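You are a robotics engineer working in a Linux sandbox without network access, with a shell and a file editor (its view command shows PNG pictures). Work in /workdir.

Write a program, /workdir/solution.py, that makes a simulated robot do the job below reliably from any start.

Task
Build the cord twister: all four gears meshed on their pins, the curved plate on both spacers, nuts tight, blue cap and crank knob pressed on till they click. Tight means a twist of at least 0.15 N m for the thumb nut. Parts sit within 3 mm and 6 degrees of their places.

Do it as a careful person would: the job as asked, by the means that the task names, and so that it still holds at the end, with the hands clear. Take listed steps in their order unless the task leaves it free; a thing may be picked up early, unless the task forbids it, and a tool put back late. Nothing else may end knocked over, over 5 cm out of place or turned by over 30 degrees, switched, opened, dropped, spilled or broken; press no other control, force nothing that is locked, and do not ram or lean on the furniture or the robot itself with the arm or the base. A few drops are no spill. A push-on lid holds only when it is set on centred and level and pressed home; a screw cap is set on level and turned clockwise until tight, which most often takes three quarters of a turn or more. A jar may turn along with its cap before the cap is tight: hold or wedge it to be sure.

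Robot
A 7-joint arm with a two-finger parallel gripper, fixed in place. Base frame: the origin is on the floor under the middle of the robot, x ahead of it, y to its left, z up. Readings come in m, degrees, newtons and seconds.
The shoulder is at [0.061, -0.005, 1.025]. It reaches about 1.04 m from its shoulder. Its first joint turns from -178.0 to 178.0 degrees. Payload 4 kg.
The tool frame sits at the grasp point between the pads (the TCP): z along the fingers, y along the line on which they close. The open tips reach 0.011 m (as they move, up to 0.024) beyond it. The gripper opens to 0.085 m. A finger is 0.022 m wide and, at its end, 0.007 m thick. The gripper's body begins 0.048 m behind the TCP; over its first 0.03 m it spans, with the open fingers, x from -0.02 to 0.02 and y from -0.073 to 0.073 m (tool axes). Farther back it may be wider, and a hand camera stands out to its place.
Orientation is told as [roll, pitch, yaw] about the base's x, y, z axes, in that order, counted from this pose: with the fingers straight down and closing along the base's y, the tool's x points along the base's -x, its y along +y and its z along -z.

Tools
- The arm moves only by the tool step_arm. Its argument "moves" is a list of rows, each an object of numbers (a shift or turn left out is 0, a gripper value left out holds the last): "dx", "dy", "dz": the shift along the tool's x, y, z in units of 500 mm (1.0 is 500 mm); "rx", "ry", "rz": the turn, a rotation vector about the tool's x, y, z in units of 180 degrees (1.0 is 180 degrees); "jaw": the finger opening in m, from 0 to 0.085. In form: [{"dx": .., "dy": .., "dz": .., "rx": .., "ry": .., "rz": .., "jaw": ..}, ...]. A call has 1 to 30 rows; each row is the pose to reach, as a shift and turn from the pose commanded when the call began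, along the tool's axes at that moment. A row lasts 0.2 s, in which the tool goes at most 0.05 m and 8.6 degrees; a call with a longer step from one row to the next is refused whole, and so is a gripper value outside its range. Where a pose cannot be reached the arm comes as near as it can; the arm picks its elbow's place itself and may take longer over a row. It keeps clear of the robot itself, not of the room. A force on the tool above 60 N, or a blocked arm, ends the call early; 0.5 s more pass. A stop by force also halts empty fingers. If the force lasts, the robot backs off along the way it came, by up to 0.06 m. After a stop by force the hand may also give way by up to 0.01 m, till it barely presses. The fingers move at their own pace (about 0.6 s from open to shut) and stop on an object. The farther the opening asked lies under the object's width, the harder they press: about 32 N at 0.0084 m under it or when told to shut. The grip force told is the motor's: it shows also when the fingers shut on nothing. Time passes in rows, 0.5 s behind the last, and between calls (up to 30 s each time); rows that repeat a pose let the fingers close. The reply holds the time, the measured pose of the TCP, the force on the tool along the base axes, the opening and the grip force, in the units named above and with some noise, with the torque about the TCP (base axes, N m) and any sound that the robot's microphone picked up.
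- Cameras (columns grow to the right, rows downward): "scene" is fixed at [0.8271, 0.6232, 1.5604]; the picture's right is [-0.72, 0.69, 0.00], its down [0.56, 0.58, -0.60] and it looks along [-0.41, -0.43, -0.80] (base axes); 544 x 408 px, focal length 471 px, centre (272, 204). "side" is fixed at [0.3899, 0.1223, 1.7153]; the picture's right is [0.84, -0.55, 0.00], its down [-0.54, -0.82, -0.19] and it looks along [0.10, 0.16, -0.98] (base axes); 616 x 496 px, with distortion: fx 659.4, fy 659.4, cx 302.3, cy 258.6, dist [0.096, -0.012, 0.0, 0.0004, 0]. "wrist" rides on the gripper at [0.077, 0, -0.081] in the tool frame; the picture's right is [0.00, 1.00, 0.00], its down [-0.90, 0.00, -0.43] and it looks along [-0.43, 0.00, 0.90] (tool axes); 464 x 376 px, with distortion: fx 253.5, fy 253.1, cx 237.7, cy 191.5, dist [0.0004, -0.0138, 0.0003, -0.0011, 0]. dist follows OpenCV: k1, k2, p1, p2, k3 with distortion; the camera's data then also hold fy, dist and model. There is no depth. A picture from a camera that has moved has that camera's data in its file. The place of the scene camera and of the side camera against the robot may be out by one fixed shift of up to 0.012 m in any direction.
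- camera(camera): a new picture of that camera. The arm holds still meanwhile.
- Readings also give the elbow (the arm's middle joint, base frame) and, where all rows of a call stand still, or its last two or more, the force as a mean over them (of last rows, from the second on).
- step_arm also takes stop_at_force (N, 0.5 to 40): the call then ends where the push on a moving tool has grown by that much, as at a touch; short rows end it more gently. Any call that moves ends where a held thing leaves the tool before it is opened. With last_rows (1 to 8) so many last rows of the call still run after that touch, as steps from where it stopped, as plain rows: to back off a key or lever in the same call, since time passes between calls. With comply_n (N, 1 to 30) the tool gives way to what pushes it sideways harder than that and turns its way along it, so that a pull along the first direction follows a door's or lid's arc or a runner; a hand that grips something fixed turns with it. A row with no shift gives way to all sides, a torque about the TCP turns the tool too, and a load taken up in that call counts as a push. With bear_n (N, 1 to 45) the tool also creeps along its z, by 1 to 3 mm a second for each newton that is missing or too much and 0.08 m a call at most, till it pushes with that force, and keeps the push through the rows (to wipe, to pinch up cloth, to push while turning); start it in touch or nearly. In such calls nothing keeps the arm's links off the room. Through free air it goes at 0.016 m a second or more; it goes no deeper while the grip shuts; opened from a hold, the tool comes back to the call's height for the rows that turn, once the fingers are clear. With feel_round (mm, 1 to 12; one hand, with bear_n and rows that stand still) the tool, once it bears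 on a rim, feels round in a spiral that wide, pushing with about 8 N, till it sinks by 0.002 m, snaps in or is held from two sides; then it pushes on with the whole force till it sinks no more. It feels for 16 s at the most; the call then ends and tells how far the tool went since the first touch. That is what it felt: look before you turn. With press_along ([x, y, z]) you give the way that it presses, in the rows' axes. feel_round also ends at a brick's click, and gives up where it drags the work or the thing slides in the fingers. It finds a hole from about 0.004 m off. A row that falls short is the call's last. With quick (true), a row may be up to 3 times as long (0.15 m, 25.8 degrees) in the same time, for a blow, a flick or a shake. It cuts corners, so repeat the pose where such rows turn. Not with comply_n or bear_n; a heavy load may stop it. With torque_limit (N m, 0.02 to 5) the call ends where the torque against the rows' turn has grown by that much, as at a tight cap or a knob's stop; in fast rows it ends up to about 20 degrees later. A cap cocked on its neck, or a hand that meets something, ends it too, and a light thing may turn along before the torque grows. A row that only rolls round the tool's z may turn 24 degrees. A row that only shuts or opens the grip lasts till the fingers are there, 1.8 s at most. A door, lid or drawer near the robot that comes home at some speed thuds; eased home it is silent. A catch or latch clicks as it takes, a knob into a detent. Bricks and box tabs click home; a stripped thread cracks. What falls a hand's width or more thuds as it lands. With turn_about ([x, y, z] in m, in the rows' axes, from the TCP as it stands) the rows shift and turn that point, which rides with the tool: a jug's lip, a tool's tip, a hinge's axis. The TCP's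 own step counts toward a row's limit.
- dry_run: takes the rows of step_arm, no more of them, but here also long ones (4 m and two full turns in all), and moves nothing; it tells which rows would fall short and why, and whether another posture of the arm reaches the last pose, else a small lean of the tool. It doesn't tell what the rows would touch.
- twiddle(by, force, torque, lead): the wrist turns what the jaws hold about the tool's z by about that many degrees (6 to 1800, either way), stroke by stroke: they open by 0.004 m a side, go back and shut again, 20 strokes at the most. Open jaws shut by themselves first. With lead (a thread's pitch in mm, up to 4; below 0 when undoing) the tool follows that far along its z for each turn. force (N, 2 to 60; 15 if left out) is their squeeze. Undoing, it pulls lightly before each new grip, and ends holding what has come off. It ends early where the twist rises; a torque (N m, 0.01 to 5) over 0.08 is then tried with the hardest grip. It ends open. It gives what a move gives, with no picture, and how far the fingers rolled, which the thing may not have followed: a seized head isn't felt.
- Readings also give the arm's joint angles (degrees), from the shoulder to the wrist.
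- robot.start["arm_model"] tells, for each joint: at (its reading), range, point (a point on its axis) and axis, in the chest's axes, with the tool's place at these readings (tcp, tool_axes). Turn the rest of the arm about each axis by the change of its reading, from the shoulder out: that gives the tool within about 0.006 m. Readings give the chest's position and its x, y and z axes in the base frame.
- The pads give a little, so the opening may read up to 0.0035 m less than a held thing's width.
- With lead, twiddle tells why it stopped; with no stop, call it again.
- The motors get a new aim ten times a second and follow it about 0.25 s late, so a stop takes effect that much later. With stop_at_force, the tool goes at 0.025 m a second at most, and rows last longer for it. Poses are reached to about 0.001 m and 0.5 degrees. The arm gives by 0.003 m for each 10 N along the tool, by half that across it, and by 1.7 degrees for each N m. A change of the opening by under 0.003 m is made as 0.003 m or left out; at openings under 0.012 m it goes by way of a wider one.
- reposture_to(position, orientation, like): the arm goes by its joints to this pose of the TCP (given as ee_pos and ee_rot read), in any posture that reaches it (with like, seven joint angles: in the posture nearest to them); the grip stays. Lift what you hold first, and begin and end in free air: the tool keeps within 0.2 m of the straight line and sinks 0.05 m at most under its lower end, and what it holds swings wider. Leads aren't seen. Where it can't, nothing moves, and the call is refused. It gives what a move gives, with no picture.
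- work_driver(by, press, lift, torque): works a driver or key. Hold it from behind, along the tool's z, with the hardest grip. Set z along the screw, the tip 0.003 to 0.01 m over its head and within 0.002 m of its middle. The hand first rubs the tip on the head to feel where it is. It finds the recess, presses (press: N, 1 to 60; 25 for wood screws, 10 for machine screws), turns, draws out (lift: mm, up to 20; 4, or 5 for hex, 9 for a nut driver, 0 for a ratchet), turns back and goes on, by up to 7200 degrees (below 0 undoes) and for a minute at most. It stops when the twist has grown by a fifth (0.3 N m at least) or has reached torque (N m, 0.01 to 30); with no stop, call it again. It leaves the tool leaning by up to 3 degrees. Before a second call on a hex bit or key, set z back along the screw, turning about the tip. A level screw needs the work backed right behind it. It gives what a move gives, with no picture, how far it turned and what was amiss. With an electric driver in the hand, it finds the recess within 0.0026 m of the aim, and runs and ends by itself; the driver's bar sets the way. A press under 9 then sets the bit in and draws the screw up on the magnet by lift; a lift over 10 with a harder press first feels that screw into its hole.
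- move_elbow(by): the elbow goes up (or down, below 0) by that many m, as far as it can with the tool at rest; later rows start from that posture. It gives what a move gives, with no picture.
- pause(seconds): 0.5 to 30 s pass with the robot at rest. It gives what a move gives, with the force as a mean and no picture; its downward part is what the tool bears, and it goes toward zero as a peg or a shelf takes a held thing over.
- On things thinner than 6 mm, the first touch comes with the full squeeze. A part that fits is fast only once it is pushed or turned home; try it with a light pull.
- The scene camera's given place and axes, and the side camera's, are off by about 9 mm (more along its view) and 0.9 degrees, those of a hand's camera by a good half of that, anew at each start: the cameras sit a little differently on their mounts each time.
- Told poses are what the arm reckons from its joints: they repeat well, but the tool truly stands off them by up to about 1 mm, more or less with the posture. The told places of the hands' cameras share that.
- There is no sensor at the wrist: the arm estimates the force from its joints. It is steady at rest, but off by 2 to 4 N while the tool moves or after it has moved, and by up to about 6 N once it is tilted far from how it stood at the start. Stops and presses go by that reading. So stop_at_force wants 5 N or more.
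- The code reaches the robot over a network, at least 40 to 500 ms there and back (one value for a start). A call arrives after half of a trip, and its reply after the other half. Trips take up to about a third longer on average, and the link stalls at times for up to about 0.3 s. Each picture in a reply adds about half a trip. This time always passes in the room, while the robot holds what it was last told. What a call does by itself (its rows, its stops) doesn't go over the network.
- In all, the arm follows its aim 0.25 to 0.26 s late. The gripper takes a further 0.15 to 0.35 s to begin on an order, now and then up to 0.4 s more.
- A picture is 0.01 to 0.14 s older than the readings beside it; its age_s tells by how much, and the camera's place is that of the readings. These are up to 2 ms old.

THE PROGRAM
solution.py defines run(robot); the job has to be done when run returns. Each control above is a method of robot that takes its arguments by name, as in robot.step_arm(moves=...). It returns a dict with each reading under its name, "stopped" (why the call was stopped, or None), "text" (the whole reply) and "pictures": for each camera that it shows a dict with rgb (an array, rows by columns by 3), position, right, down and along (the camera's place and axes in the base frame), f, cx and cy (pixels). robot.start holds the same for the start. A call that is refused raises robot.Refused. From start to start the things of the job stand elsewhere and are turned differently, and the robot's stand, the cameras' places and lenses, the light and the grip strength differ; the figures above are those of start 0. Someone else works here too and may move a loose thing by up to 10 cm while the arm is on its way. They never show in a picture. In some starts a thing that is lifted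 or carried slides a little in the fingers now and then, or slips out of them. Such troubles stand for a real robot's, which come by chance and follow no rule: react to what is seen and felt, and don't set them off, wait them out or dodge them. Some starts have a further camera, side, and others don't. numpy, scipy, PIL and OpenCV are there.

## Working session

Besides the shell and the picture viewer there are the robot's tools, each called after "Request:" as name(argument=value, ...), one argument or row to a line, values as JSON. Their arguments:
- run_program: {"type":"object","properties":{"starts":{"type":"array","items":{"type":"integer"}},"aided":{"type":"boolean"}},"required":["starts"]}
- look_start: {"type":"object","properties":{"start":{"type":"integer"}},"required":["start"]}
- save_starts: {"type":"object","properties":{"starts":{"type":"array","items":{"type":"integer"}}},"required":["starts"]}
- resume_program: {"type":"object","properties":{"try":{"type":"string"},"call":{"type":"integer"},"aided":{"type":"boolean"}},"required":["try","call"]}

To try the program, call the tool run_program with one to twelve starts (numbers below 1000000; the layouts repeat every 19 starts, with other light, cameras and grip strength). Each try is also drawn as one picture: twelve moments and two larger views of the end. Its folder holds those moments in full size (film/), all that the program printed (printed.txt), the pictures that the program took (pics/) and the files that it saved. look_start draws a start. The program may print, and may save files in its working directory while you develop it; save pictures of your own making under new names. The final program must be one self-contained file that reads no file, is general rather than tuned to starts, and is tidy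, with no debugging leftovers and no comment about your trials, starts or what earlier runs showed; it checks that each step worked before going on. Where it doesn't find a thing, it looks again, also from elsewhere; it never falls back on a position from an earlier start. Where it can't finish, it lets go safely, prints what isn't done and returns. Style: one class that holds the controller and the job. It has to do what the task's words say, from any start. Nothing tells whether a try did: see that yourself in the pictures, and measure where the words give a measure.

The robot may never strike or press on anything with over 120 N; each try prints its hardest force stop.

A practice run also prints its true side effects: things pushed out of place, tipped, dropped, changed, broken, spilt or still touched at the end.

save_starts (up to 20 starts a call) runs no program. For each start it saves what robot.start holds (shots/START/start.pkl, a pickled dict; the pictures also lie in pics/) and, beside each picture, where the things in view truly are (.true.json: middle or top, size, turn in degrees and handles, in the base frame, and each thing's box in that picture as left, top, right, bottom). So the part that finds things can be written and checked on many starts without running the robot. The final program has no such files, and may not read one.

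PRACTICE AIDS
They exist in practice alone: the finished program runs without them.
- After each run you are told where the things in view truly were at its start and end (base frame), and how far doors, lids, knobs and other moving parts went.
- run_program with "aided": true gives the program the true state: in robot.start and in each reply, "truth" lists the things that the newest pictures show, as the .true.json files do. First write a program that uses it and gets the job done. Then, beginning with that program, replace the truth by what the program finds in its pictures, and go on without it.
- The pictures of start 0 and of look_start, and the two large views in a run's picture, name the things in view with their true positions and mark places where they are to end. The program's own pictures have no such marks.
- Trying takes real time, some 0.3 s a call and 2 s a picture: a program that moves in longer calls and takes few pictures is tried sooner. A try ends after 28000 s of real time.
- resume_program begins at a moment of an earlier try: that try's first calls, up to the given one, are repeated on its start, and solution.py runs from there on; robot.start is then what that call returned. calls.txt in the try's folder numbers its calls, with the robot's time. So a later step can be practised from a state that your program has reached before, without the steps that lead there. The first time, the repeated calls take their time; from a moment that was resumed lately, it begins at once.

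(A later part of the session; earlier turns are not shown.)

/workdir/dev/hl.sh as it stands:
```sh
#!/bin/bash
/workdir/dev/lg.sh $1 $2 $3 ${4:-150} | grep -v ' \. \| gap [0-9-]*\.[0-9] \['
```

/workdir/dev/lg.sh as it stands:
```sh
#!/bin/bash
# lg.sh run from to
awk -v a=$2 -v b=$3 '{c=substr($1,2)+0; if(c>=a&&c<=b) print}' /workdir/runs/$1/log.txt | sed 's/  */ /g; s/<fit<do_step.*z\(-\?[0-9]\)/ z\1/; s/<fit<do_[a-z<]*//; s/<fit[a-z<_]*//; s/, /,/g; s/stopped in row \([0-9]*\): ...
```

Request:
run_program(
  starts=[228,229,230,231,232,233,234,235,236,238,241,244],
  aided=true,
)

```text
start 228: the program ran to its end; ended at 1209 s after 513 calls; force stops 0; side effects: none; picture: runs/023_start228/film.png
truly, at the start (base frame, m): twister base middle [0.525, 0.383, 0.788], turned -45.0 degrees; big red gear middle [0.442, 0.601, 0.773], turned -62.0 degrees; white hook gear middle [0.614, 0.304, 0.782], turned 165.0 degrees; white hook gear middle [0.738, 0.176, 0.773], turned -89.0 degrees; white hook gear middle [0.472, 0.259, 0.778], turned -40.0 degrees; black spacer middle [0.66, 0.4, 0.757], turned -173.0 degrees; black spacer middle [0.416, 0.482, 0.766], turned 80.0 degrees; curved keeper plate middle [0.682, 0.258, 0.77], turned -135.0 degrees; thumb nut middle [0.351, 0.382, 0.758], turned -17.0 degrees; thumb nut middle [0.56, 0.204, 0.766], turned -58.0 degrees; blue hub cap middle [0.295, 0.455, 0.766], turned -131.0 degrees; crank knob middle [0.528, 0.539, 0.758], turned 61.0 degrees; grey felt board middle [0.52, 0.379, 0.76], turned -45.0 degrees
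truly, at the end (base frame, m): twister base middle [0.525, 0.384, 0.788], turned -45.0 degrees; big red gear middle [0.516, 0.376, 0.796], turned -125.0 degrees; white hook gear middle [0.553, 0.412, 0.805], turned 111.0 degrees; white hook gear middle [0.568, 0.376, 0.805], turned -5.0 degrees; white hook gear middle [0.516, 0.427, 0.805], turned -25.0 degrees; black spacer middle [0.552, 0.336, 0.788], turned 71.0 degrees; black spacer middle [0.476, 0.412, 0.788], turned 37.0 degrees; curved keeper plate middle [0.534, 0.394, 0.798], turned -45.0 degrees; thumb nut middle [0.476, 0.412, 0.808], turned -126.0 degrees; thumb nut middle [0.552, 0.336, 0.808], turned -158.0 degrees; blue hub cap middle [0.516, 0.376, 0.818], turned 180.0 degrees; crank knob middle [0.502, 0.356, 0.813], turned -162.0 degrees; grey felt board middle [0.52, 0.379, 0.76], turned -45.0 degrees; winder crank middle [0.676, 0.492, 0.837], turned to 0.0 degrees (shut 0.0, open 360.0); counter key middle [0.578, 0.553, 0.807], slid to -0.0 (shut 0.0, open 0.005); number wheel middle [0.56, 0.566, 0.777], turned to -0.0 degrees (shut 0.0, open 360.0)
truly, parts that move: counter key slides from 0 (shut) to 5 (open) mm: -0 at the start, -0 to -0 on the way, -0 at the end; number wheel turns from 0 (shut) to 360 (open) degrees: -0 at the start, -0 to -0 on the way, -0 at the end; winder crank turns from 0 (shut) to 360 (open) degrees: 0 at the start, 0 to 0 on the way, 0 at the end; winder spindle turns from 0 (shut) to 360 (open) degrees: 0 at the start, 0 to 0 on the way, 0 at the end; kitchen scale tare button slides from 0 (shut) to 2 (open) mm: -0 at the start, -0 to -0 on the way, -0 at the end
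The cord twister is built.

start 229: the program ran to its end; ended at 1364 s after 664 calls; force stops 0; side effects: none; picture: runs/023_start229/film.png
truly, at the start (base frame, m): twister base middle [0.525, 0.383, 0.788], turned -45.0 degrees; big red gear middle [0.409, 0.491, 0.773], turned 16.0 degrees; white hook gear middle [0.461, 0.29, 0.782], turned -55.0 degrees; white hook gear middle [0.572, 0.202, 0.782], turned -33.0 degrees; white hook gear middle [0.748, 0.169, 0.773], turned -139.0 degrees; black spacer middle [0.246, 0.506, 0.757], turned 12.0 degrees; black spacer middle [0.377, 0.651, 0.757], turned -154.0 degrees; curved keeper plate middle [0.682, 0.258, 0.77], turned -135.0 degrees; thumb nut middle [0.642, 0.129, 0.762], turned 46.0 degrees; thumb nut middle [0.595, 0.462, 0.761], turned -30.0 degrees; blue hub cap middle [0.351, 0.437, 0.766], turned 71.0 degrees; crank knob middle [0.433, 0.35, 0.767], turned 63.0 degrees; grey felt board middle [0.52, 0.379, 0.76], turned -45.0 degrees
truly, at the end (base frame, m): twister base middle [0.525, 0.384, 0.788], turned -45.0 degrees; big red gear middle [0.517, 0.375, 0.796], turned -113.0 degrees; white hook gear middle [0.517, 0.427, 0.805], turned -52.0 degrees; white hook gear middle [0.553, 0.412, 0.805], turned -25.0 degrees; white hook gear middle [0.569, 0.375, 0.805], turned -72.0 degrees; black spacer middle [0.553, 0.335, 0.788], turned 119.0 degrees; black spacer middle [0.476, 0.411, 0.788], turned 89.0 degrees; curved keeper plate middle [0.534, 0.393, 0.798], turned -45.0 degrees; thumb nut middle [0.553, 0.335, 0.808], turned 62.0 degrees; thumb nut middle [0.476, 0.411, 0.808], turned -173.0 degrees; blue hub cap middle [0.517, 0.375, 0.818], turned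 -23.0 degrees; crank knob middle [0.507, 0.353, 0.813], turned -34.0 degrees; grey felt board middle [0.52, 0.379, 0.76], turned -45.0 degrees; winder crank middle [0.676, 0.492, 0.837], turned to 0.0 degrees (shut 0.0, open 360.0); counter key middle [0.578, 0.553, 0.807], slid to -0.0 (shut 0.0, open 0.005); number wheel middle [0.56, 0.566, 0.777], turned to -0.0 degrees (shut 0.0, open 360.0)
truly, parts that move: counter key slides from 0 (shut) to 5 (open) mm: -0 at the start, -0 to -0 on the way, -0 at the end; number wheel turns from 0 (shut) to 360 (open) degrees: -0 at the start, -0 to -0 on the way, -0 at the end; winder crank turns from 0 (shut) to 360 (open) degrees: 0 at the start, 0 to 0 on the way, 0 at the end; yellow weft row slides from 0 (shut) to 90 (open) mm: 60 at the start, 60 to 60 on the way, 60 at the end; winder spindle turns from 0 (shut) to 360 (open) degrees: 0 at the start, 0 to 0 on the way, 0 at the end; kitchen scale tare button slides from 0 (shut) to 2 (open) mm: -0 at the start, -0 to -0 on the way, -0 at the end
black spacer: the black spacer slipped out of the fingers
crank knob: the fingers met something beside the crank knob
The cord twister is built.

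start 230: the program ran to its end; ended at 1424 s after 607 calls; force stops 0; side effects: none; picture: runs/023_start230/film.png
truly, at the start (base frame, m): twister base middle [0.525, 0.383, 0.788], turned -45.0 degrees; big red gear middle [0.272, 0.564, 0.764], turned 40.0 degrees; white hook gear middle [0.675, 0.363, 0.782], turned 138.0 degrees; white hook gear middle [0.332, 0.419, 0.782], turned -134.0 degrees; white hook gear middle [0.61, 0.458, 0.778], turned 162.0 degrees; black spacer middle [0.382, 0.659, 0.757], turned 25.0 degrees; black spacer middle [0.34, 0.628, 0.757], turned -172.0 degrees; curved keeper plate middle [0.682, 0.258, 0.77], turned -135.0 degrees; thumb nut middle [0.755, 0.19, 0.757], turned 75.0 degrees; thumb nut middle [0.655, 0.148, 0.761], turned -8.0 degrees; blue hub cap middle [0.421, 0.537, 0.766], turned 159.0 degrees; crank knob middle [0.547, 0.493, 0.765], turned 47.0 degrees; grey felt board middle [0.52, 0.378, 0.76], turned -45.0 degrees
truly, at the end (base frame, m): twister base middle [0.525, 0.384, 0.788], turned -45.0 degrees; big red gear middle [0.516, 0.376, 0.796], turned -152.0 degrees; white hook gear middle [0.568, 0.375, 0.805], turned -50.0 degrees; white hook gear middle [0.516, 0.427, 0.805], turned 114.0 degrees; white hook gear middle [0.553, 0.412, 0.805], turned 140.0 degrees; black spacer middle [0.552, 0.335, 0.788], turned -60.0 degrees; black spacer middle [0.476, 0.411, 0.788], turned 168.0 degrees; curved keeper plate middle [0.534, 0.393, 0.798], turned -45.0 degrees; thumb nut middle [0.552, 0.335, 0.808], turned 71.0 degrees; thumb nut middle [0.476, 0.412, 0.808], turned 118.0 degrees; blue hub cap middle [0.516, 0.375, 0.818], turned 109.0 degrees; crank knob middle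 [0.495, 0.364, 0.813], turned 170.0 degrees; grey felt board middle [0.52, 0.379, 0.76], turned -45.0 degrees; winder crank middle [0.676, 0.492, 0.837], turned to 0.0 degrees (shut 0.0, open 360.0); counter key middle [0.578, 0.553, 0.807], slid to -0.0 (shut 0.0, open 0.005); number wheel middle [0.56, 0.566, 0.777], turned to -0.0 degrees (shut 0.0, open 360.0)
truly, parts that move: counter key slides from 0 (shut) to 5 (open) mm: -0 at the start, -0 to -0 on the way, -0 at the end; number wheel turns from 0 (shut) to 360 (open) degrees: -0 at the start, -0 to -0 on the way, -0 at the end; winder crank turns from 0 (shut) to 360 (open) degrees: 0 at the start, 0 to 0 on the way, 0 at the end; yellow weft row slides from 0 (shut) to 90 (open) mm: 60 at the start, 60 to 60 on the way, 60 at the end; winder spindle turns from 0 (shut) to 360 (open) degrees: 0 at the start, 0 to 0 on the way, 0 at the end; kitchen scale tare button slides from 0 (shut) to 2 (open) mm: -0 at the start, -0 to -0 on the way, -0 at the end
thumb nut: the thumb nut slipped out of the fingers
blue hub cap: the fingers missed the blue hub cap
The cord twister is built.

start 231: the program ran to its end; ended at 1006 s after 483 calls; force stops 0; side effects: none; picture: runs/023_start231/film.png
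truly, at the start (base frame, m): twister base middle [0.601, 0.303, 0.788], turned -44.0 degrees; big red gear middle [0.482, 0.562, 0.77], turned -162.0 degrees; white hook gear middle [0.504, 0.245, 0.782], turned -73.0 degrees; white hook gear middle [0.684, 0.21, 0.782], turned -44.0 degrees; white hook gear middle [0.593, 0.172, 0.782], turned 98.0 degrees; black spacer middle [0.712, 0.323, 0.766], turned 162.0 degrees; black spacer middle [0.438, 0.464, 0.766], turned -49.0 degrees; curved keeper plate middle [0.76, 0.179, 0.77], turned -134.0 degrees; thumb nut middle [0.671, 0.362, 0.766], turned -120.0 degrees; thumb nut middle [0.667, 0.093, 0.766], turned -30.0 degrees; blue hub cap middle [0.617, 0.411, 0.766], turned -166.0 degrees; crank knob middle [0.372, 0.488, 0.758], turned -67.0 degrees; grey felt board middle [0.596, 0.298, 0.76], turned -44.0 degrees; counter key middle [0.649, 0.483, 0.807], slid to -0.0 (shut 0.0, open 0.005); winder crank middle [0.746, 0.422, 0.837], turned to 0.0 degrees (shut 0.0, open 360.0); number wheel middle [0.63, 0.495, 0.777], turned to -0.0 degrees (shut 0.0, open 360.0)
truly, at the end (base frame, m): twister base middle [0.602, 0.302, 0.788], turned -44.0 degrees; big red gear middle [0.593, 0.293, 0.796], turned -144.0 degrees; white hook gear middle [0.593, 0.345, 0.805], turned 169.0 degrees; white hook gear middle [0.645, 0.294, 0.805], turned 150.0 degrees; white hook gear middle [0.629, 0.33, 0.805], turned 52.0 degrees; black spacer middle [0.63, 0.253, 0.788], turned -80.0 degrees; black spacer middle [0.553, 0.328, 0.788], turned -91.0 degrees; curved keeper plate middle [0.611, 0.312, 0.798], turned -44.0 degrees; thumb nut middle [0.553, 0.329, 0.808], turned -58.0 degrees; thumb nut middle [0.63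, 0.254, 0.808], turned -114.0 degrees; blue hub cap middle [0.593, 0.293, 0.818], turned 170.0 degrees; crank knob middle [0.574, 0.279, 0.813], turned -107.0 degrees; grey felt board middle [0.597, 0.297, 0.76], turned -44.0 degrees; winder crank middle [0.746, 0.422, 0.837], turned to 0.0 degrees (shut 0.0, open 360.0); counter key middle [0.649, 0.483, 0.807], slid to -0.0 (shut 0.0, open 0.005); number wheel middle [0.63, 0.495, 0.777], turned to -0.0 degrees (shut 0.0, open 360.0)
truly, parts that move: counter key slides from 0 (shut) to 5 (open) mm: -0 at the start, -0 to -0 on the way, -0 at the end; winder crank turns from 0 (shut) to 360 (open) degrees: 0 at the start, 0 to 0 on the way, 0 at the end; number wheel turns from 0 (shut) to 360 (open) degrees: -0 at the start, -0 to -0 on the way, -0 at the end; winder spindle turns from 0 (shut) to 360 (open) degrees: 0 at the start, 0 to 0 on the way, 0 at the end; kitchen scale tare button slides from 0 (shut) to 2 (open) mm: -0 at the start, -0 to -0 on the way, -0 at the end
The cord twister is built.

start 232: the program ran to its end; ended at 1294 s after 628 calls; force stops 0; side effects: none; picture: runs/023_start232/film.png
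truly, at the start (base frame, m): twister base middle [0.525, 0.383, 0.788], turned -45.0 degrees; big red gear middle [0.292, 0.588, 0.764], turned -43.0 degrees; white hook gear middle [0.698, 0.122, 0.773], turned -21.0 degrees; white hook gear middle [0.551, 0.173, 0.777], turned 163.0 degrees; white hook gear middle [0.667, 0.374, 0.782], turned -129.0 degrees; black spacer middle [0.432, 0.353, 0.766], turned 96.0 degrees; black spacer middle [0.447, 0.598, 0.766], turned 51.0 degrees; curved keeper plate middle [0.682, 0.258, 0.77], turned -135.0 degrees; thumb nut middle [0.559, 0.253, 0.766], turned -52.0 degrees; thumb nut middle [0.625, 0.163, 0.766], turned -45.0 degrees; blue hub cap middle [0.36, 0.483, 0.766], turned 172.0 degrees; crank knob middle [0.37, 0.654, 0.759], turned 29.0 degrees; grey felt board middle [0.52, 0.378, 0.76], turned -45.0 degrees
truly, at the end (base frame, m): twister base middle [0.525, 0.383, 0.788], turned -45.0 degrees; big red gear middle [0.517, 0.374, 0.796], turned -136.0 degrees; white hook gear middle [0.569, 0.374, 0.805], turned 88.0 degrees; white hook gear middle [0.517, 0.427, 0.805], turned -145.0 degrees; white hook gear middle [0.554, 0.411, 0.805], turned 61.0 degrees; black spacer middle [0.552, 0.334, 0.788], turned 161.0 degrees; black spacer middle [0.476, 0.411, 0.788], turned -24.0 degrees; curved keeper plate middle [0.535, 0.392, 0.798], turned -45.0 degrees; thumb nut middle [0.553, 0.334, 0.808], turned -117.0 degrees; thumb nut middle [0.476, 0.41, 0.808], turned -118.0 degrees; blue hub cap middle [0.517, 0.374, 0.818], turned 137.0 degrees; crank knob middle [0.499, 0.358, 0.813], turned -119.0 degrees; grey felt board middle [0.52, 0.378, 0.76], turned -45.0 degrees; winder crank middle [0.676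, 0.492, 0.837], turned to 0.0 degrees (shut 0.0, open 360.0); counter key middle [0.578, 0.553, 0.807], slid to -0.0 (shut 0.0, open 0.005); number wheel middle [0.56, 0.566, 0.777], turned to -0.0 degrees (shut 0.0, open 360.0)
truly, parts that move: counter key slides from 0 (shut) to 5 (open) mm: -0 at the start, -0 to -0 on the way, -0 at the end; number wheel turns from 0 (shut) to 360 (open) degrees: -0 at the start, -0 to -0 on the way, -0 at the end; winder crank turns from 0 (shut) to 360 (open) degrees: 0 at the start, 0 to 0 on the way, 0 at the end; winder spindle turns from 0 (shut) to 360 (open) degrees: 0 at the start, 0 to 0 on the way, 0 at the end; kitchen scale tare button slides from 0 (shut) to 2 (open) mm: -0 at the start, -0 to -0 on the way, -0 at the end; yellow weft row slides from 0 (shut) to 90 (open) mm: 60 at the start, 60 to 60 on the way, 60 at the end
big red gear: the big red gear slipped out of the fingers
big red gear: the big red gear isn't where it was
big red gear: the big red gear slipped out of the fingers
The cord twister is built.

start 233: the program ran to its end; ended at 1079 s after 519 calls; force stops 0; side effects: none; picture: runs/023_start233/film.png
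truly, at the start (base frame, m): twister base middle [0.313, 0.525, 0.788], turned -45.0 degrees; big red gear middle [0.214, 0.729, 0.773], turned -110.0 degrees; white hook gear middle [0.382, 0.613, 0.778], turned -58.0 degrees; white hook gear middle [0.421, 0.554, 0.782], turned -157.0 degrees; white hook gear middle [0.279, 0.424, 0.782], turned -141.0 degrees; black spacer middle [0.156, 0.627, 0.766], turned 133.0 degrees; black spacer middle [0.095, 0.612, 0.766], turned -82.0 degrees; curved keeper plate middle [0.47, 0.399, 0.77], turned -135.0 degrees; thumb nut middle [0.412, 0.263, 0.761], turned 26.0 degrees; thumb nut middle [0.598, 0.395, 0.757], turned -123.0 degrees; blue hub cap middle [0.162, 0.493, 0.759], turned 117.0 degrees; crank knob middle [0.067, 0.653, 0.762], turned 18.0 degrees; grey felt board middle [0.308, 0.52, 0.76], turned -45.0 degrees; winder crank middle [0.464, 0.634, 0.837], turned to 0.0 degrees (shut 0.0, open 360.0)
truly, at the end (base frame, m): twister base middle [0.313, 0.524, 0.788], turned -45.0 degrees; big red gear middle [0.305, 0.515, 0.796], turned -125.0 degrees; white hook gear middle [0.341, 0.552, 0.805], turned -69.0 degrees; white hook gear middle [0.356, 0.515, 0.805], turned -78.0 degrees; white hook gear middle [0.305, 0.567, 0.805], turned -95.0 degrees; black spacer middle [0.34, 0.475, 0.788], turned 137.0 degrees; black spacer middle [0.264, 0.551, 0.788], turned -45.0 degrees; curved keeper plate middle [0.322, 0.534, 0.798], turned -45.0 degrees; thumb nut middle [0.264, 0.552, 0.808], turned -109.0 degrees; thumb nut middle [0.34, 0.475, 0.808], turned 153.0 degrees; blue hub cap middle [0.304, 0.515, 0.818], turned 148.0 degrees; crank knob middle [0.291, 0.495, 0.813], turned 93.0 degrees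; grey felt board middle [0.308, 0.52, 0.76], turned -45.0 degrees; winder crank middle [0.464, 0.634, 0.837], turned to 0.0 degrees (shut 0.0, open 360.0); counter key middle [0.366, 0.694, 0.807], slid to -0.0 (shut 0.0, open 0.005); number wheel middle [0.348, 0.707, 0.777], turned to -0.0 degrees (shut 0.0, open 360.0)
truly, parts that move: winder crank turns from 0 (shut) to 360 (open) degrees: 0 at the start, 0 to 0 on the way, 0 at the end; counter key slides from 0 (shut) to 5 (open) mm: -0 at the start, -0 to -0 on the way, -0 at the end; number wheel turns from 0 (shut) to 360 (open) degrees: -0 at the start, -0 to -0 on the way, -0 at the end; yellow weft row slides from 0 (shut) to 90 (open) mm: 60 at the start, 60 to 60 on the way, 60 at the end; winder spindle turns from 0 (shut) to 360 (open) degrees: 0 at the start, 0 to 0 on the way, 0 at the end
The cord twister is built.

start 234: the program ran to its end; ended at 1320 s after 579 calls; force stops 0; side effects: none; picture: runs/023_start234/film.png
truly, at the start (base frame, m): twister base middle [0.56, 0.348, 0.788], turned -45.0 degrees; big red gear middle [0.477, 0.47, 0.773], turned 135.0 degrees; white hook gear middle [0.834, 0.193, 0.773], turned 51.0 degrees; white hook gear middle [0.766, 0.141, 0.773], turned 175.0 degrees; white hook gear middle [0.54, 0.231, 0.782], turned 61.0 degrees; black spacer middle [0.416, 0.424, 0.766], turned 64.0 degrees; black spacer middle [0.343, 0.427, 0.766], turned -1.0 degrees; curved keeper plate middle [0.718, 0.223, 0.77], turned -135.0 degrees; thumb nut middle [0.401, 0.366, 0.766], turned 123.0 degrees; thumb nut middle [0.696, 0.073, 0.757], turned -160.0 degrees; blue hub cap middle [0.6, 0.466, 0.759], turned -42.0 degrees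; crank knob middle [0.355, 0.563, 0.758], turned -152.0 degrees
truly, at the end (base frame, m): twister base middle [0.559, 0.348, 0.788], turned -45.0 degrees; big red gear middle [0.551, 0.34, 0.796], turned -135.0 degrees; white hook gear middle [0.551, 0.391, 0.805], turned 108.0 degrees; white hook gear middle [0.602, 0.34, 0.805], turned 54.0 degrees; white hook gear middle [0.587, 0.376, 0.805], turned -10.0 degrees; black spacer middle [0.586, 0.3, 0.788], turned -171.0 degrees; black spacer middle [0.511, 0.376, 0.788], turned 110.0 degrees; curved keeper plate middle [0.569, 0.357, 0.798], turned -45.0 degrees; thumb nut middle [0.51, 0.376, 0.808], turned -155.0 degrees; thumb nut middle [0.586, 0.299, 0.808], turned 132.0 degrees; blue hub cap middle [0.55, 0.34, 0.818], turned 102.0 degrees; crank knob middle [0.533, 0.322, 0.813], turned -70.0 degrees; grey felt board middle [0.555, 0.344, 0.76], turned -45.0 degrees; winder crank middle [0.711, 0.457, 0.837], turned to 0.0 degrees (shut 0.0, open 360.0); counter key middle [0.614, 0.518, 0.807], slid to -0.0 (shut 0.0, open 0.005); number wheel middle [0.595, 0.531, 0.777], turned to -0.0 degrees (shut 0.0, open 360.0)
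truly, parts that move: counter key slides from 0 (shut) to 5 (open) mm: -0 at the start, -0 to -0 on the way, -0 at the end; number wheel turns from 0 (shut) to 360 (open) degrees: -0 at the start, -0 to -0 on the way, -0 at the end; winder crank turns from 0 (shut) to 360 (open) degrees: 0 at the start, 0 to 0 on the way, 0 at the end; winder spindle turns from 0 (shut) to 360 (open) degrees: 0 at the start, 0 to 0 on the way, 0 at the end; kitchen scale tare button slides from 0 (shut) to 2 (open) mm: -0 at the start, -0 to -0 on the way, -0 at the end; yellow weft row slides from 0 (shut) to 90 (open) mm: 60 at the start, 60 to 60 on the way, 60 at the end
thumb nut: the thumb nut slipped out of the fingers
The cord twister is built.

start 235: the program ran to its end; ended at 1104 s after 538 calls; force stops 0; side effects: none; picture: runs/023_start235/film.png
truly, at the start (base frame, m): twister base middle [0.505, 0.321, 0.787], turned -134.0 degrees; big red gear middle [0.408, 0.458, 0.773], turned 63.0 degrees; white hook gear middle [0.689, 0.301, 0.782], turned -45.0 degrees; white hook gear middle [0.589, 0.203, 0.782], turned -4.0 degrees; white hook gear middle [0.748, 0.112, 0.773], turned 88.0 degrees; black spacer middle [0.616, 0.444, 0.757], turned -24.0 degrees; black spacer middle [0.387, 0.364, 0.766], turned 65.0 degrees; curved keeper plate middle [0.718, 0.223, 0.77], turned -135.0 degrees; thumb nut middle [0.689, 0.07, 0.757], turned 89.0 degrees; thumb nut middle [0.64, 0.388, 0.766], turned 58.0 degrees; blue hub cap middle [0.407, 0.606, 0.757], turned 98.0 degrees; crank knob middle [0.28, 0.463, 0.759], turned 178.0 degrees
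truly, at the end (base frame, m): twister base middle [0.504, 0.319, 0.787], turned -134.0 degrees; big red gear middle [0.495, 0.327, 0.795], turned 137.0 degrees; white hook gear middle [0.532, 0.291, 0.804], turned -101.0 degrees; white hook gear middle [0.547, 0.327, 0.805], turned -21.0 degrees; white hook gear middle [0.496, 0.275, 0.803], turned -179.0 degrees; black spacer middle [0.455, 0.291, 0.786], turned -180.0 degrees; black spacer middle [0.531, 0.367, 0.788], turned 77.0 degrees; curved keeper plate middle [0.513, 0.309, 0.797], turned -134.0 degrees; thumb nut middle [0.531, 0.368, 0.808], turned 2.0 degrees; thumb nut middle [0.455, 0.29, 0.806], turned -91.0 degrees; blue hub cap middle [0.495, 0.327, 0.817], turned 124.0 degrees; crank knob middle [0.477, 0.344, 0.812], turned -94.0 degrees; grey felt board middle [0.555, 0.343, 0.76], turned -45.0 degrees; counter key middle [0.614, 0.518, 0.807], slid to -0.0 (shut 0.0, open 0.005); number wheel middle [0.595, 0.531, 0.777], turned to -0.0 degrees (shut 0.0, open 360.0); row counter middle [0.601, 0.531, 0.775], turned -45.0 degrees
truly, parts that move: counter key slides from 0 (shut) to 5 (open) mm: -0 at the start, -0 to -0 on the way, -0 at the end; number wheel turns from 0 (shut) to 360 (open) degrees: -0 at the start, -0 to -0 on the way, -0 at the end; winder crank turns from 0 (shut) to 360 (open) degrees: 0 at the start, 0 to 0 on the way, 0 at the end; winder spindle turns from 0 (shut) to 360 (open) degrees: 0 at the start, 0 to 0 on the way, 0 at the end; kitchen scale tare button slides from 0 (shut) to 2 (open) mm: -0 at the start, -0 to -0 on the way, -0 at the end
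crank knob: the crank knob slipped out of the fingers
The cord twister is built.

start 236: the program ran to its end; ended at 1246 s after 545 calls; force stops 0; side effects: none; picture: runs/023_start236/film.png
truly, at the start (base frame, m): twister base middle [0.489, 0.419, 0.788], turned -45.0 degrees; big red gear middle [0.247, 0.607, 0.764], turned 92.0 degrees; white hook gear middle [0.367, 0.505, 0.782], turned 149.0 degrees; white hook gear middle [0.763, 0.257, 0.773], turned 61.0 degrees; white hook gear middle [0.547, 0.236, 0.782], turned 35.0 degrees; black spacer middle [0.389, 0.395, 0.766], turned 159.0 degrees; black spacer middle [0.601, 0.466, 0.757], turned 20.0 degrees; curved keeper plate middle [0.647, 0.294, 0.77], turned -135.0 degrees; thumb nut middle [0.611, 0.175, 0.761], turned -94.0 degrees; thumb nut middle [0.334, 0.419, 0.766], turned 18.0 degrees; blue hub cap middle [0.443, 0.331, 0.766], turned -59.0 degrees; crank knob middle [0.458, 0.607, 0.758], turned 61.0 degrees; grey felt board middle [0.484, 0.414, 0.76], turned -45.0 degrees; counter key middle [0.543, 0.589, 0.807], slid to -0.0 (shut 0.0, open 0.005); number wheel middle [0.524, 0.601, 0.777], turned to -0.0 degrees (shut 0.0, open 360.0)
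truly, at the end (base frame, m): twister base middle [0.489, 0.419, 0.788], turned -45.0 degrees; big red gear middle [0.481, 0.411, 0.796], turned -98.0 degrees; white hook gear middle [0.517, 0.448, 0.805], turned 10.0 degrees; white hook gear middle [0.533, 0.411, 0.805], turned 145.0 degrees; white hook gear middle [0.48, 0.463, 0.805], turned 56.0 degrees; black spacer middle [0.44, 0.447, 0.788], turned -77.0 degrees; black spacer middle [0.517, 0.371, 0.788], turned -45.0 degrees; curved keeper plate middle [0.499, 0.429, 0.798], turned -45.0 degrees; thumb nut middle [0.44, 0.447, 0.808], turned 83.0 degrees; thumb nut middle [0.517, 0.371, 0.808], turned 17.0 degrees; blue hub cap middle [0.481, 0.411, 0.818], turned -76.0 degrees; crank knob middle [0.477, 0.387, 0.813], turned 117.0 degrees; grey felt board middle [0.484, 0.415, 0.76], turned -45.0 degrees; winder crank middle [0.64, 0.528, 0.837], turned to 0.0 degrees (shut 0.0, open 360.0); counter key middle [0.543, 0.589, 0.807], slid to -0.0 (shut 0.0, open 0.005); number wheel middle [0.524, 0.601, 0.777], turned to -0.0 degrees (shut 0.0, open 360.0)
truly, parts that move: counter key slides from 0 (shut) to 5 (open) mm: -0 at the start, -0 to -0 on the way, -0 at the end; number wheel turns from 0 (shut) to 360 (open) degrees: -0 at the start, -0 to -0 on the way, -0 at the end; winder crank turns from 0 (shut) to 360 (open) degrees: 0 at the start, 0 to 0 on the way, 0 at the end; yellow weft row slides from 0 (shut) to 90 (open) mm: 60 at the start, 60 to 60 on the way, 60 at the end; winder spindle turns from 0 (shut) to 360 (open) degrees: 0 at the start, 0 to 0 on the way, 0 at the end; kitchen scale tare button slides from 0 (shut) to 2 (open) mm: -0 at the start, -0 to -0 on the way, -0 at the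 end
The cord twister is built.

start 238: the program ran to its end; ended at 1141 s after 514 calls; force stops 0; side effects: none; picture: runs/023_start238/film.png
truly, at the start (base frame, m): twister base middle [0.563, 0.345, 0.788], turned -44.0 degrees; big red gear middle [0.379, 0.599, 0.764], turned 50.0 degrees; white hook gear middle [0.515, 0.522, 0.782], turned 53.0 degrees; white hook gear middle [0.696, 0.375, 0.778], turned -120.0 degrees; white hook gear middle [0.445, 0.283, 0.778], turned 119.0 degrees; black spacer middle [0.403, 0.388, 0.766], turned 40.0 degrees; black spacer middle [0.502, 0.275, 0.766], turned -164.0 degrees; curved keeper plate middle [0.724, 0.224, 0.77], turned -134.0 degrees; thumb nut middle [0.638, 0.258, 0.766], turned 140.0 degrees; thumb nut middle [0.772, 0.142, 0.757], turned -128.0 degrees; blue hub cap middle [0.405, 0.448, 0.766], turned 100.0 degrees; crank knob middle [0.537, 0.248, 0.767], turned -18.0 degrees; grey felt board middle [0.559, 0.34, 0.76], turned -44.0 degrees
truly, at the end (base frame, m): twister base middle [0.564, 0.346, 0.788], turned -44.0 degrees; big red gear middle [0.556, 0.337, 0.796], turned -119.0 degrees; white hook gear middle [0.555, 0.389, 0.805], turned 70.0 degrees; white hook gear middle [0.607, 0.338, 0.805], turned -166.0 degrees; white hook gear middle [0.592, 0.374, 0.805], turned 60.0 degrees; black spacer middle [0.593, 0.298, 0.788], turned 76.0 degrees; black spacer middle [0.515, 0.373, 0.788], turned 140.0 degrees; curved keeper plate middle [0.573, 0.356, 0.798], turned -44.0 degrees; thumb nut middle [0.592, 0.298, 0.808], turned -111.0 degrees; thumb nut middle [0.515, 0.373, 0.808], turned 27.0 degrees; blue hub cap middle [0.555, 0.337, 0.818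], turned 57.0 degrees; crank knob middle [0.544, 0.316, 0.813], turned -55.0 degrees; grey felt board middle [0.559, 0.341, 0.76], turned -44.0 degrees; winder crank middle [0.711, 0.457, 0.837], turned to 0.0 degrees (shut 0.0, open 360.0); counter key middle [0.614, 0.518, 0.807], slid to -0.0 (shut 0.0, open 0.005); number wheel middle [0.595, 0.53, 0.777], turned to -0.0 degrees (shut 0.0, open 360.0)
truly, parts that move: counter key slides from 0 (shut) to 5 (open) mm: -0 at the start, -0 to -0 on the way, -0 at the end; number wheel turns from 0 (shut) to 360 (open) degrees: -0 at the start, -0 to -0 on the way, -0 at the end; winder crank turns from 0 (shut) to 360 (open) degrees: 0 at the start, 0 to 0 on the way, 0 at the end; winder spindle turns from 0 (shut) to 360 (open) degrees: 0 at the start, 0 to 0 on the way, 0 at the end; kitchen scale tare button slides from 0 (shut) to 2 (open) mm: -0 at the start, -0 to -0 on the way, -0 at the end
The cord twister is built.

start 241: the program ran to its end; ended at 1220 s after 591 calls; force stops 0; side effects: none; picture: runs/023_start241/film.png
truly, at the start (base frame, m): twister base middle [0.544, 0.359, 0.788], turned -136.0 degrees; big red gear middle [0.499, 0.569, 0.77], turned 116.0 degrees; white hook gear middle [0.689, 0.301, 0.782], turned -45.0 degrees; white hook gear middle [0.646, 0.132, 0.782], turned 59.0 degrees; white hook gear middle [0.573, 0.21, 0.782], turned -124.0 degrees; black spacer middle [0.599, 0.288, 0.766], turned 35.0 degrees; black spacer middle [0.408, 0.322, 0.758], turned 138.0 degrees; curved keeper plate middle [0.718, 0.223, 0.77], turned -135.0 degrees; thumb nut middle [0.483, 0.25, 0.758], turned 14.0 degrees; thumb nut middle [0.783, 0.134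, 0.757], turned -64.0 degrees; blue hub cap middle [0.36, 0.401, 0.766], turned 180.0 degrees; crank knob middle [0.336, 0.524, 0.759], turned -179.0 degrees; sponge middle [0.056, 0.75, 0.766]
truly, at the end (base frame, m): twister base middle [0.545, 0.36, 0.788], turned -136.0 degrees; big red gear middle [0.537, 0.368, 0.796], turned 142.0 degrees; white hook gear middle [0.536, 0.316, 0.805], turned -60.0 degrees; white hook gear middle [0.589, 0.367, 0.805], turned -4.0 degrees; white hook gear middle [0.573, 0.331, 0.805], turned 166.0 degrees; black spacer middle [0.496, 0.334, 0.788], turned -36.0 degrees; black spacer middle [0.574, 0.408, 0.788], turned -44.0 degrees; curved keeper plate middle [0.555, 0.35, 0.798], turned -136.0 degrees; thumb nut middle [0.574, 0.408, 0.808], turned 104.0 degrees; thumb nut middle [0.496, 0.333, 0.808], turned -142.0 degrees; blue hub cap middle [0.537, 0.368, 0.818], turned 124.0 degrees; crank knob middle [0.518, 0.383, 0.813], turned -80.0 degrees; grey felt board middle [0.555, 0.343, 0.76], turned -45.0 degrees; counter key middle [0.614, 0.518, 0.807], slid to -0.0 (shut 0.0, open 0.005); winder crank middle [0.711, 0.457, 0.837], turned to 0.0 degrees (shut 0.0, open 360.0); number wheel middle [0.595, 0.531, 0.777], turned to -0.0 degrees (shut 0.0, open 360.0)
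truly, parts that move: counter key slides from 0 (shut) to 5 (open) mm: -0 at the start, -0 to -0 on the way, -0 at the end; number wheel turns from 0 (shut) to 360 (open) degrees: -0 at the start, -0 to -0 on the way, -0 at the end; winder crank turns from 0 (shut) to 360 (open) degrees: 0 at the start, 0 to 0 on the way, 0 at the end; yellow weft row slides from 0 (shut) to 90 (open) mm: 60 at the start, 60 to 60 on the way, 60 at the end; winder spindle turns from 0 (shut) to 360 (open) degrees: 0 at the start, 0 to 0 on the way, 0 at the end; kitchen scale tare button slides from 0 (shut) to 2 (open) mm: -0 at the start, -0 to -0 on the way, -0 at the end
crank knob: the crank knob slid in the fingers
The cord twister is built.

start 244: the program ran to its end; ended at 1103 s after 545 calls; force stops 0; side effects: none; picture: runs/023_start244/film.png
truly, at the start (base frame, m): twister base middle [0.489, 0.419, 0.788], turned -45.0 degrees; big red gear middle [0.193, 0.555, 0.764], turned -100.0 degrees; white hook gear middle [0.62, 0.12, 0.773], turned -79.0 degrees; white hook gear middle [0.313, 0.465, 0.782], turned 18.0 degrees; white hook gear middle [0.44, 0.284, 0.777], turned 132.0 degrees; black spacer middle [0.425, 0.571, 0.766], turned 113.0 degrees; black spacer middle [0.575, 0.457, 0.766], turned 3.0 degrees; curved keeper plate middle [0.647, 0.293, 0.77], turned -135.0 degrees; thumb nut middle [0.735, 0.246, 0.757], turned 75.0 degrees; thumb nut middle [0.59, 0.198, 0.766], turned -45.0 degrees; blue hub cap middle [0.535, 0.497, 0.766], turned -124.0 degrees; crank knob middle [0.482, 0.576, 0.762], turned 9.0 degrees
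truly, at the end (base frame, m): twister base middle [0.489, 0.419, 0.788], turned -45.0 degrees; big red gear middle [0.481, 0.41, 0.796], turned -125.0 degrees; white hook gear middle [0.481, 0.462, 0.805], turned -59.0 degrees; white hook gear middle [0.517, 0.447, 0.805], turned -32.0 degrees; white hook gear middle [0.533, 0.41, 0.805], turned 66.0 degrees; black spacer middle [0.517, 0.37, 0.788], turned 105.0 degrees; black spacer middle [0.441, 0.447, 0.788], turned 71.0 degrees; curved keeper plate middle [0.499, 0.429, 0.798], turned -45.0 degrees; thumb nut middle [0.441, 0.446, 0.808], turned 59.0 degrees; thumb nut middle [0.517, 0.37, 0.808], turned -110.0 degrees; blue hub cap middle [0.481, 0.41, 0.818], turned -49.0 degrees; crank knob middle [0.467, 0.39, 0.813], turned -32.0 degrees; grey felt board middle [0.485, 0.414, 0.76], turned -45.0 degrees; counter key middle [0.543, 0.588, 0.807], slid to -0.0 (shut 0.0, open 0.005); number wheel middle [0.525, 0.601, 0.777], turned to 0.0 degrees (shut 0.0, open 360.0); winder crank middle [0.641, 0.527, 0.837], turned to 0.0 degrees (shut 0.0, open 360.0)
truly, parts that move: winder crank turns from 0 (shut) to 360 (open) degrees: 0 at the start, 0 to 0 on the way, 0 at the end; counter key slides from 0 (shut) to 5 (open) mm: -0 at the start, -0 to -0 on the way, -0 at the end; number wheel turns from 0 (shut) to 360 (open) degrees: 0 at the start, 0 to 0 on the way, 0 at the end; yellow weft row slides from 0 (shut) to 90 (open) mm: 60 at the start, 60 to 60 on the way, 60 at the end; winder spindle turns from 0 (shut) to 360 (open) degrees: 0 at the start, 0 to 0 on the way, 0 at the end; kitchen scale tare button slides from 0 (shut) to 2 (open) mm: -0 at the start, -0 to -0 on the way, -0 at the end
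white hook gear: the white hook gear isn't where it was
The cord twister is built.
```

```bash
cd /workdir && cp -r src /tmp/src_023 && dev/hl.sh 023_start232 0 190 170 | grep -v "^c.*REFIT" | head -50; echo; grep -n "RECOVER" runs/023_*/log.txt | cut -c1-80; grep -c REFUSED runs/023_*/log.txt; grep "REFIT False" runs/023_*/log.txt
```

```text
c38 t48 CAL True [ -3.7 3.2 -12.6] [ 0.3 -0.2 -0.1] [524.3 383.2 781.5]
c38 t48 STOCK acer:71/90@446,598 late:70/91@663,276 nut:80/78@625,162 nut:75/82@558,252 acer:62/91@431,352 gear:62/83@291,587 knob:66/79@386,629 gear:73/70@697,122 gear:6
c38 t48 ==== STEP big red gear 0 real 194
c44 t82 LOCATE p20 big red gear 0.83 merit 1.47 err [-0.7 -0.2 0.6] tilt 0/0 yaw -0.0
c44 t82 PLAN 0.56 0/-59 > 0/-111 gap 11.00 fit t0 w22
c52 t95 PICK p22 0.75 moved [0.5 0.3 0. ] err [-0.2 0. 0.7] tilt 0/0 yaw -0.1 w 21.7 miss [-0.4 -0. 0.1] [-0.1 0.2 0.1]
c53 t96 #### RECOVER 1
c80 t116 STOCK nut:80/82@624,162 acer:71/87@446,598 late:67/91@663,276 nut:75/82@558,252 acer:62/90@431,352 gear:74/69@697,122 knob:64/78@385,628 gear:59/83@291,591 gear:
c86 t147 LOCATE p37 big red gear 0.21 merit 1.43 err [ 45.8 -59.4 1. ] tilt 0/0 yaw 0.4
c86 t147 #### RECOVER 2
c114 t173 STOCK nut:81/83@558,253 late:70/91@663,275 acer:69/91@432,353 nut:82/78@625,162 acer:70/85@446,598 knob:65/85@386,628 gear:71/78@697,122 cap:71/71@359,482 gear:
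c120 t211 LOCATE p53 big red gear 0.84 merit 1.02 err [-0.7 -0.5 0.8] tilt 0/0 yaw 0.4
c120 t211 PLAN 0.56 0/-55 > 0/-101 gap 11.00 fit t0 w22
c128 t224 PICK p55 0.74 moved [0.4 0.2 0. ] err [-0.3 -0.3 0.9] tilt 0/0 yaw 0.3 w 21.3 miss [-0.1 -0.4 0.2] [ 0.1 0.4 -0. ]
c129 t226 #### RECOVER 3
c156 t248 STOCK acer:68/93@432,352 acer:74/87@446,598 nut:77/83@558,252 nut:73/80@624,161 late:58/93@664,276 gear:73/69@697,122 gear:58/83@666,374 knob:63/76@385,628 cap:
c162 t286 LOCATE p70 big red gear 0.85 merit 1.06 err [-0.4 -0.1 0.7] tilt 0/0 yaw 0.4
c162 t286 PLAN 0.56 0/-48 > 0/-100 gap 11.00 fit t0 w22
c170 t299 PICK p72 0.75 moved [0.1 0.2 0. ] err [-0.3 0.1 0.7] tilt 0/0 yaw 0.3 w 21.3 miss [-0.2 -0.3 -0.8] [ 0.2 0.2 -0.1]
c175 t305 HOLD p74 0.75 slid 0.71 far 0.52 [-0.1 0.1 0.4] [-0.1 -0.1 -0. ] err [-0.1 0.2 0.6] tilt 0/0 yaw 0.1
c189 t325 SEEN p77 big red gear 0.72 [-0. -0.1 0.8] err [-0.2 -0.2 0.6] tilt 0/0 yaw 0.4
c189 t325 ==== STEP white hook gear 0 real 892

runs/023_start229/log.txt:202:c203 t327 #### RECOVER 1
runs/023_start229/log.txt:565:c552 t1203 #### RECOVER 1
runs/023_start230/log.txt:334:c320 t582 #### RECOVER 1
runs/023_start230/log.txt:486:c473 t1198 #### RECOVER 1
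runs/023_start232/log.txt:37:c53 t96 #### RECOVER 1
runs/023_start232/log.txt:58:c86 t147 #### RECOVER 2
runs/023_start232/log.txt:90:c129 t226 #### RECOVER 3
runs/023_start234/log.txt:320:c311 t522 #### RECOVER 1
runs/023_start235/log.txt:470:c439 t979 #### RECOVER 1
runs/023_start241/log.txt:541:c510 t1114 #### RECOVER 1
runs/023_start244/log.txt:105:c116 t160 #### RECOVER 1
runs/023_start228/log.txt:0
runs/023_start229/log.txt:0
runs/023_start230/log.txt:0
runs/023_start231/log.txt:0
runs/023_start232/log.txt:0
runs/023_start233/log.txt:16
runs/023_start234/log.txt:0
runs/023_start235/log.txt:6
runs/023_start236/log.txt:0
runs/023_start238/log.txt:0
runs/023_start241/log.txt:3
runs/023_start244/log.txt:0
```

```bash
cd /workdir && dev/lg.sh 023_start232 49 54 200; dev/lg.sh 023_start232 125 130 200;  dev/lg.sh 023_start232 168 172 200; echo; grep -B1 -A2 REFUSED runs/023_start233/log.txt | cut -c1-170 | head -50
```

```text
c49 t90 . reach_for<pick<pick z26.7 F [0.8,0.3,1.7] w32.9 q [61,57,-15,59,15,64,-67] 
c50 t92 . reach_for<pick<pick z5.9 F [0.6,0.4,2.7] w32.9 q [61,59,-15,60,15,62,-68] 
c51 t93 . set_jaw<pick<pick z6.4 F [1.3,1.9,2.2] w21.7 q [61,59,-15,60,15,61,-67] 
c52 t95 . pick<pick z21.6 F [1.6,-0.1,-1.4] w21.7 q [61,57,-15,60,14,63,-67] 
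c52 t95 PICK p22 0.75 moved [0.5 0.3 0. ] err [-0.2 0. 0.7] tilt 0/0 yaw -0.1 w 21.7 miss [-0.4 -0. 0.1] [-0.1 0.2 0.1]
c53 t96 . travel<start_on z76.0 F [1.0,1.0,-1.1] w0.0 q [61,54,-17,57,15,70,-67] stopped in row 2: the held thing left the tool; the commanded pose is 
c53 t96 #### RECOVER 1
c54 t97 . rise<recover<recover<do_step z92.7 F [0.6,-0.3,-0.3] w0.0 q [61,53,-18,55,15,72,-67] 
c125 t220 . reach_for<pick<pick z26.2 F [-0.5,1.0,1.7] w33.3 q [68,64,-17,43,16,73,-62] 
c126 t222 . reach_for<pick<pick z6.0 F [1.3,0.4,0.4] w33.3 q [68,65,-16,45,16,70,-62] 
c127 t223 . set_jaw<pick<pick z6.2 F [1.4,0.5,0.6] w21.3 q [68,65,-16,45,16,70,-62] 
c128 t224 . pick<pick z20.9 F [1.2,-0.2,-1.6] w21.3 q [68,64,-17,44,16,72,-62] 
c128 t224 PICK p55 0.74 moved [0.4 0.2 0. ] err [-0.3 -0.3 0.9] tilt 0/0 yaw 0.3 w 21.3 miss [-0.1 -0.4 0.2] [ 0.1 0.4 -0. ]
c129 t226 . travel<start_on z76.8 F [-0.4,0.2,1.3] w0.0 q [69,62,-17,40,15,78,-61] stopped in row 2: the held thing left the tool; the commanded pose is 
c129 t226 #### RECOVER 3
c130 t226 . rise<recover<recover<do_step z92.4 F [-1.0,1.4,-0.2] w0.0 q [69,61,-17,38,15,81,-61] 
c168 t297 . reach_for<pick<pick z6.9 F [-1.1,-0.7,1.4] w33.3 q [68,65,-16,45,15,70,-55] 
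c169 t298 . set_jaw<pick<pick z7.1 F [-0.9,-0.5,1.4] w21.3 q [68,65,-16,45,15,70,-55] 
c170 t299 . pick<pick z21.3 F [-0.5,1.1,-0.3] w21.3 q [68,64,-18,44,17,72,-56] 
c170 t299 PICK p72 0.75 moved [0.1 0.2 0. ] err [-0.3 0.1 0.7] tilt 0/0 yaw 0.3 w 21.3 miss [-0.2 -0.3 -0.8] [ 0.2 0.2 -0.1]
c171 t300 . travel<start_on z76.8 F [0.8,0.6,0.4] w21.3 q [68,61,-18,40,16,78,-55] 
c172 t304 . travel<start_on z116.7 F [-0.4,0.7,0.5] w21.3 q [39,44,0,67,0,67,-101] 

c418 t947    . travel<reach_for<pick z162.8 F [-0.1, 0.5, 0.6] w85.2 q [72, 17, 1, 107, -2, 43, 8] 
c418 t947 REFUSED it found no way there; nothing moved
c418 t947 REFUSED it found no way there; nothing moved
c418 t947 REFUSED it found no way there; nothing moved
c419 t949    . reposture<travel<reach_for<pick<pick z160.4 F [1.5, -1.3, -0.8] w85.2 q [81, 21, 1, 106, -17, 27, 5] 
c419 t949 REFUSED it found no way there; nothing moved
c419 t949 REFUSED it found no way there; nothing moved
c419 t949 REFUSED it found no way there; nothing moved
c420 t951    . reposture<travel<reach_for<pick<pick z166.5 F [0.7, -0.9, -0.1] w85.2 q [92, 24, 7, 105, -28, 17, 0] 
c420 t951 REFUSED it found no way there; nothing moved
c421 t955    . reposture<travel<reach_for<pick<pick z168.2 F [1.7, -2.7, 1.0] w85.2 q [89, 30, -19, 106, -94, -30, 46] 
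c421 t955 REFUSED it found no way there; nothing moved
c422 t957    . reposture<travel<reach_for<pick<pick z158.3 F [2.6, -0.2, 0.8] w85.2 q [96, 30, -19, 106, -109, -53, 49] 
c423 t958    . reposture<travel<reach_for z158.7 F [1.5, -0.4, 1.3] w85.2 q [102, 37, -21, 116, -100, -75, 29] 
--
c431 t969    . travel<start_on<fit z160.9 F [2.3, 0.5, 0.0] w18.4 q [99, 36, -19, 115, -98, -72, 31] 
c431 t969 REFUSED it found no way there; nothing moved
c431 t969 REFUSED it found no way there; nothing moved
c431 t969 REFUSED it found no way there; nothing moved
c432 t972    . reposture<travel<start_on<fit<do_step z163.3 F [1.7, -1.9, 0.0] w18.4 q [97, 38, -8, 97, -86, -35, 43] 
c432 t972 REFUSED it found no way there; nothing moved
c432 t972 REFUSED it found no way there; nothing moved
c432 t972 REFUSED it found no way there; nothing moved
c433 t975    . reposture<travel<start_on<fit<do_step z169.1 F [1.7, -1.5, -0.3] w18.4 q [92, 43, -3, 85, -69, -8, 45] 
c433 t975 REFUSED it found no way there; nothing moved
c433 t975 REFUSED it found no way there; nothing moved
c434 t978    . reposture<travel<start_on<fit<do_step z166.5 F [0.9, -1.2, -0.2] w18.4 q [89, 48, 7, 65, -40, 35, 40] 
c435 t983    . reposture<travel<start_on<fit<do_step z165.0 F [2.5, 2.1, -0.4] w18.4 q [80, 63, 23, 28, 1, 111, 49] 
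```

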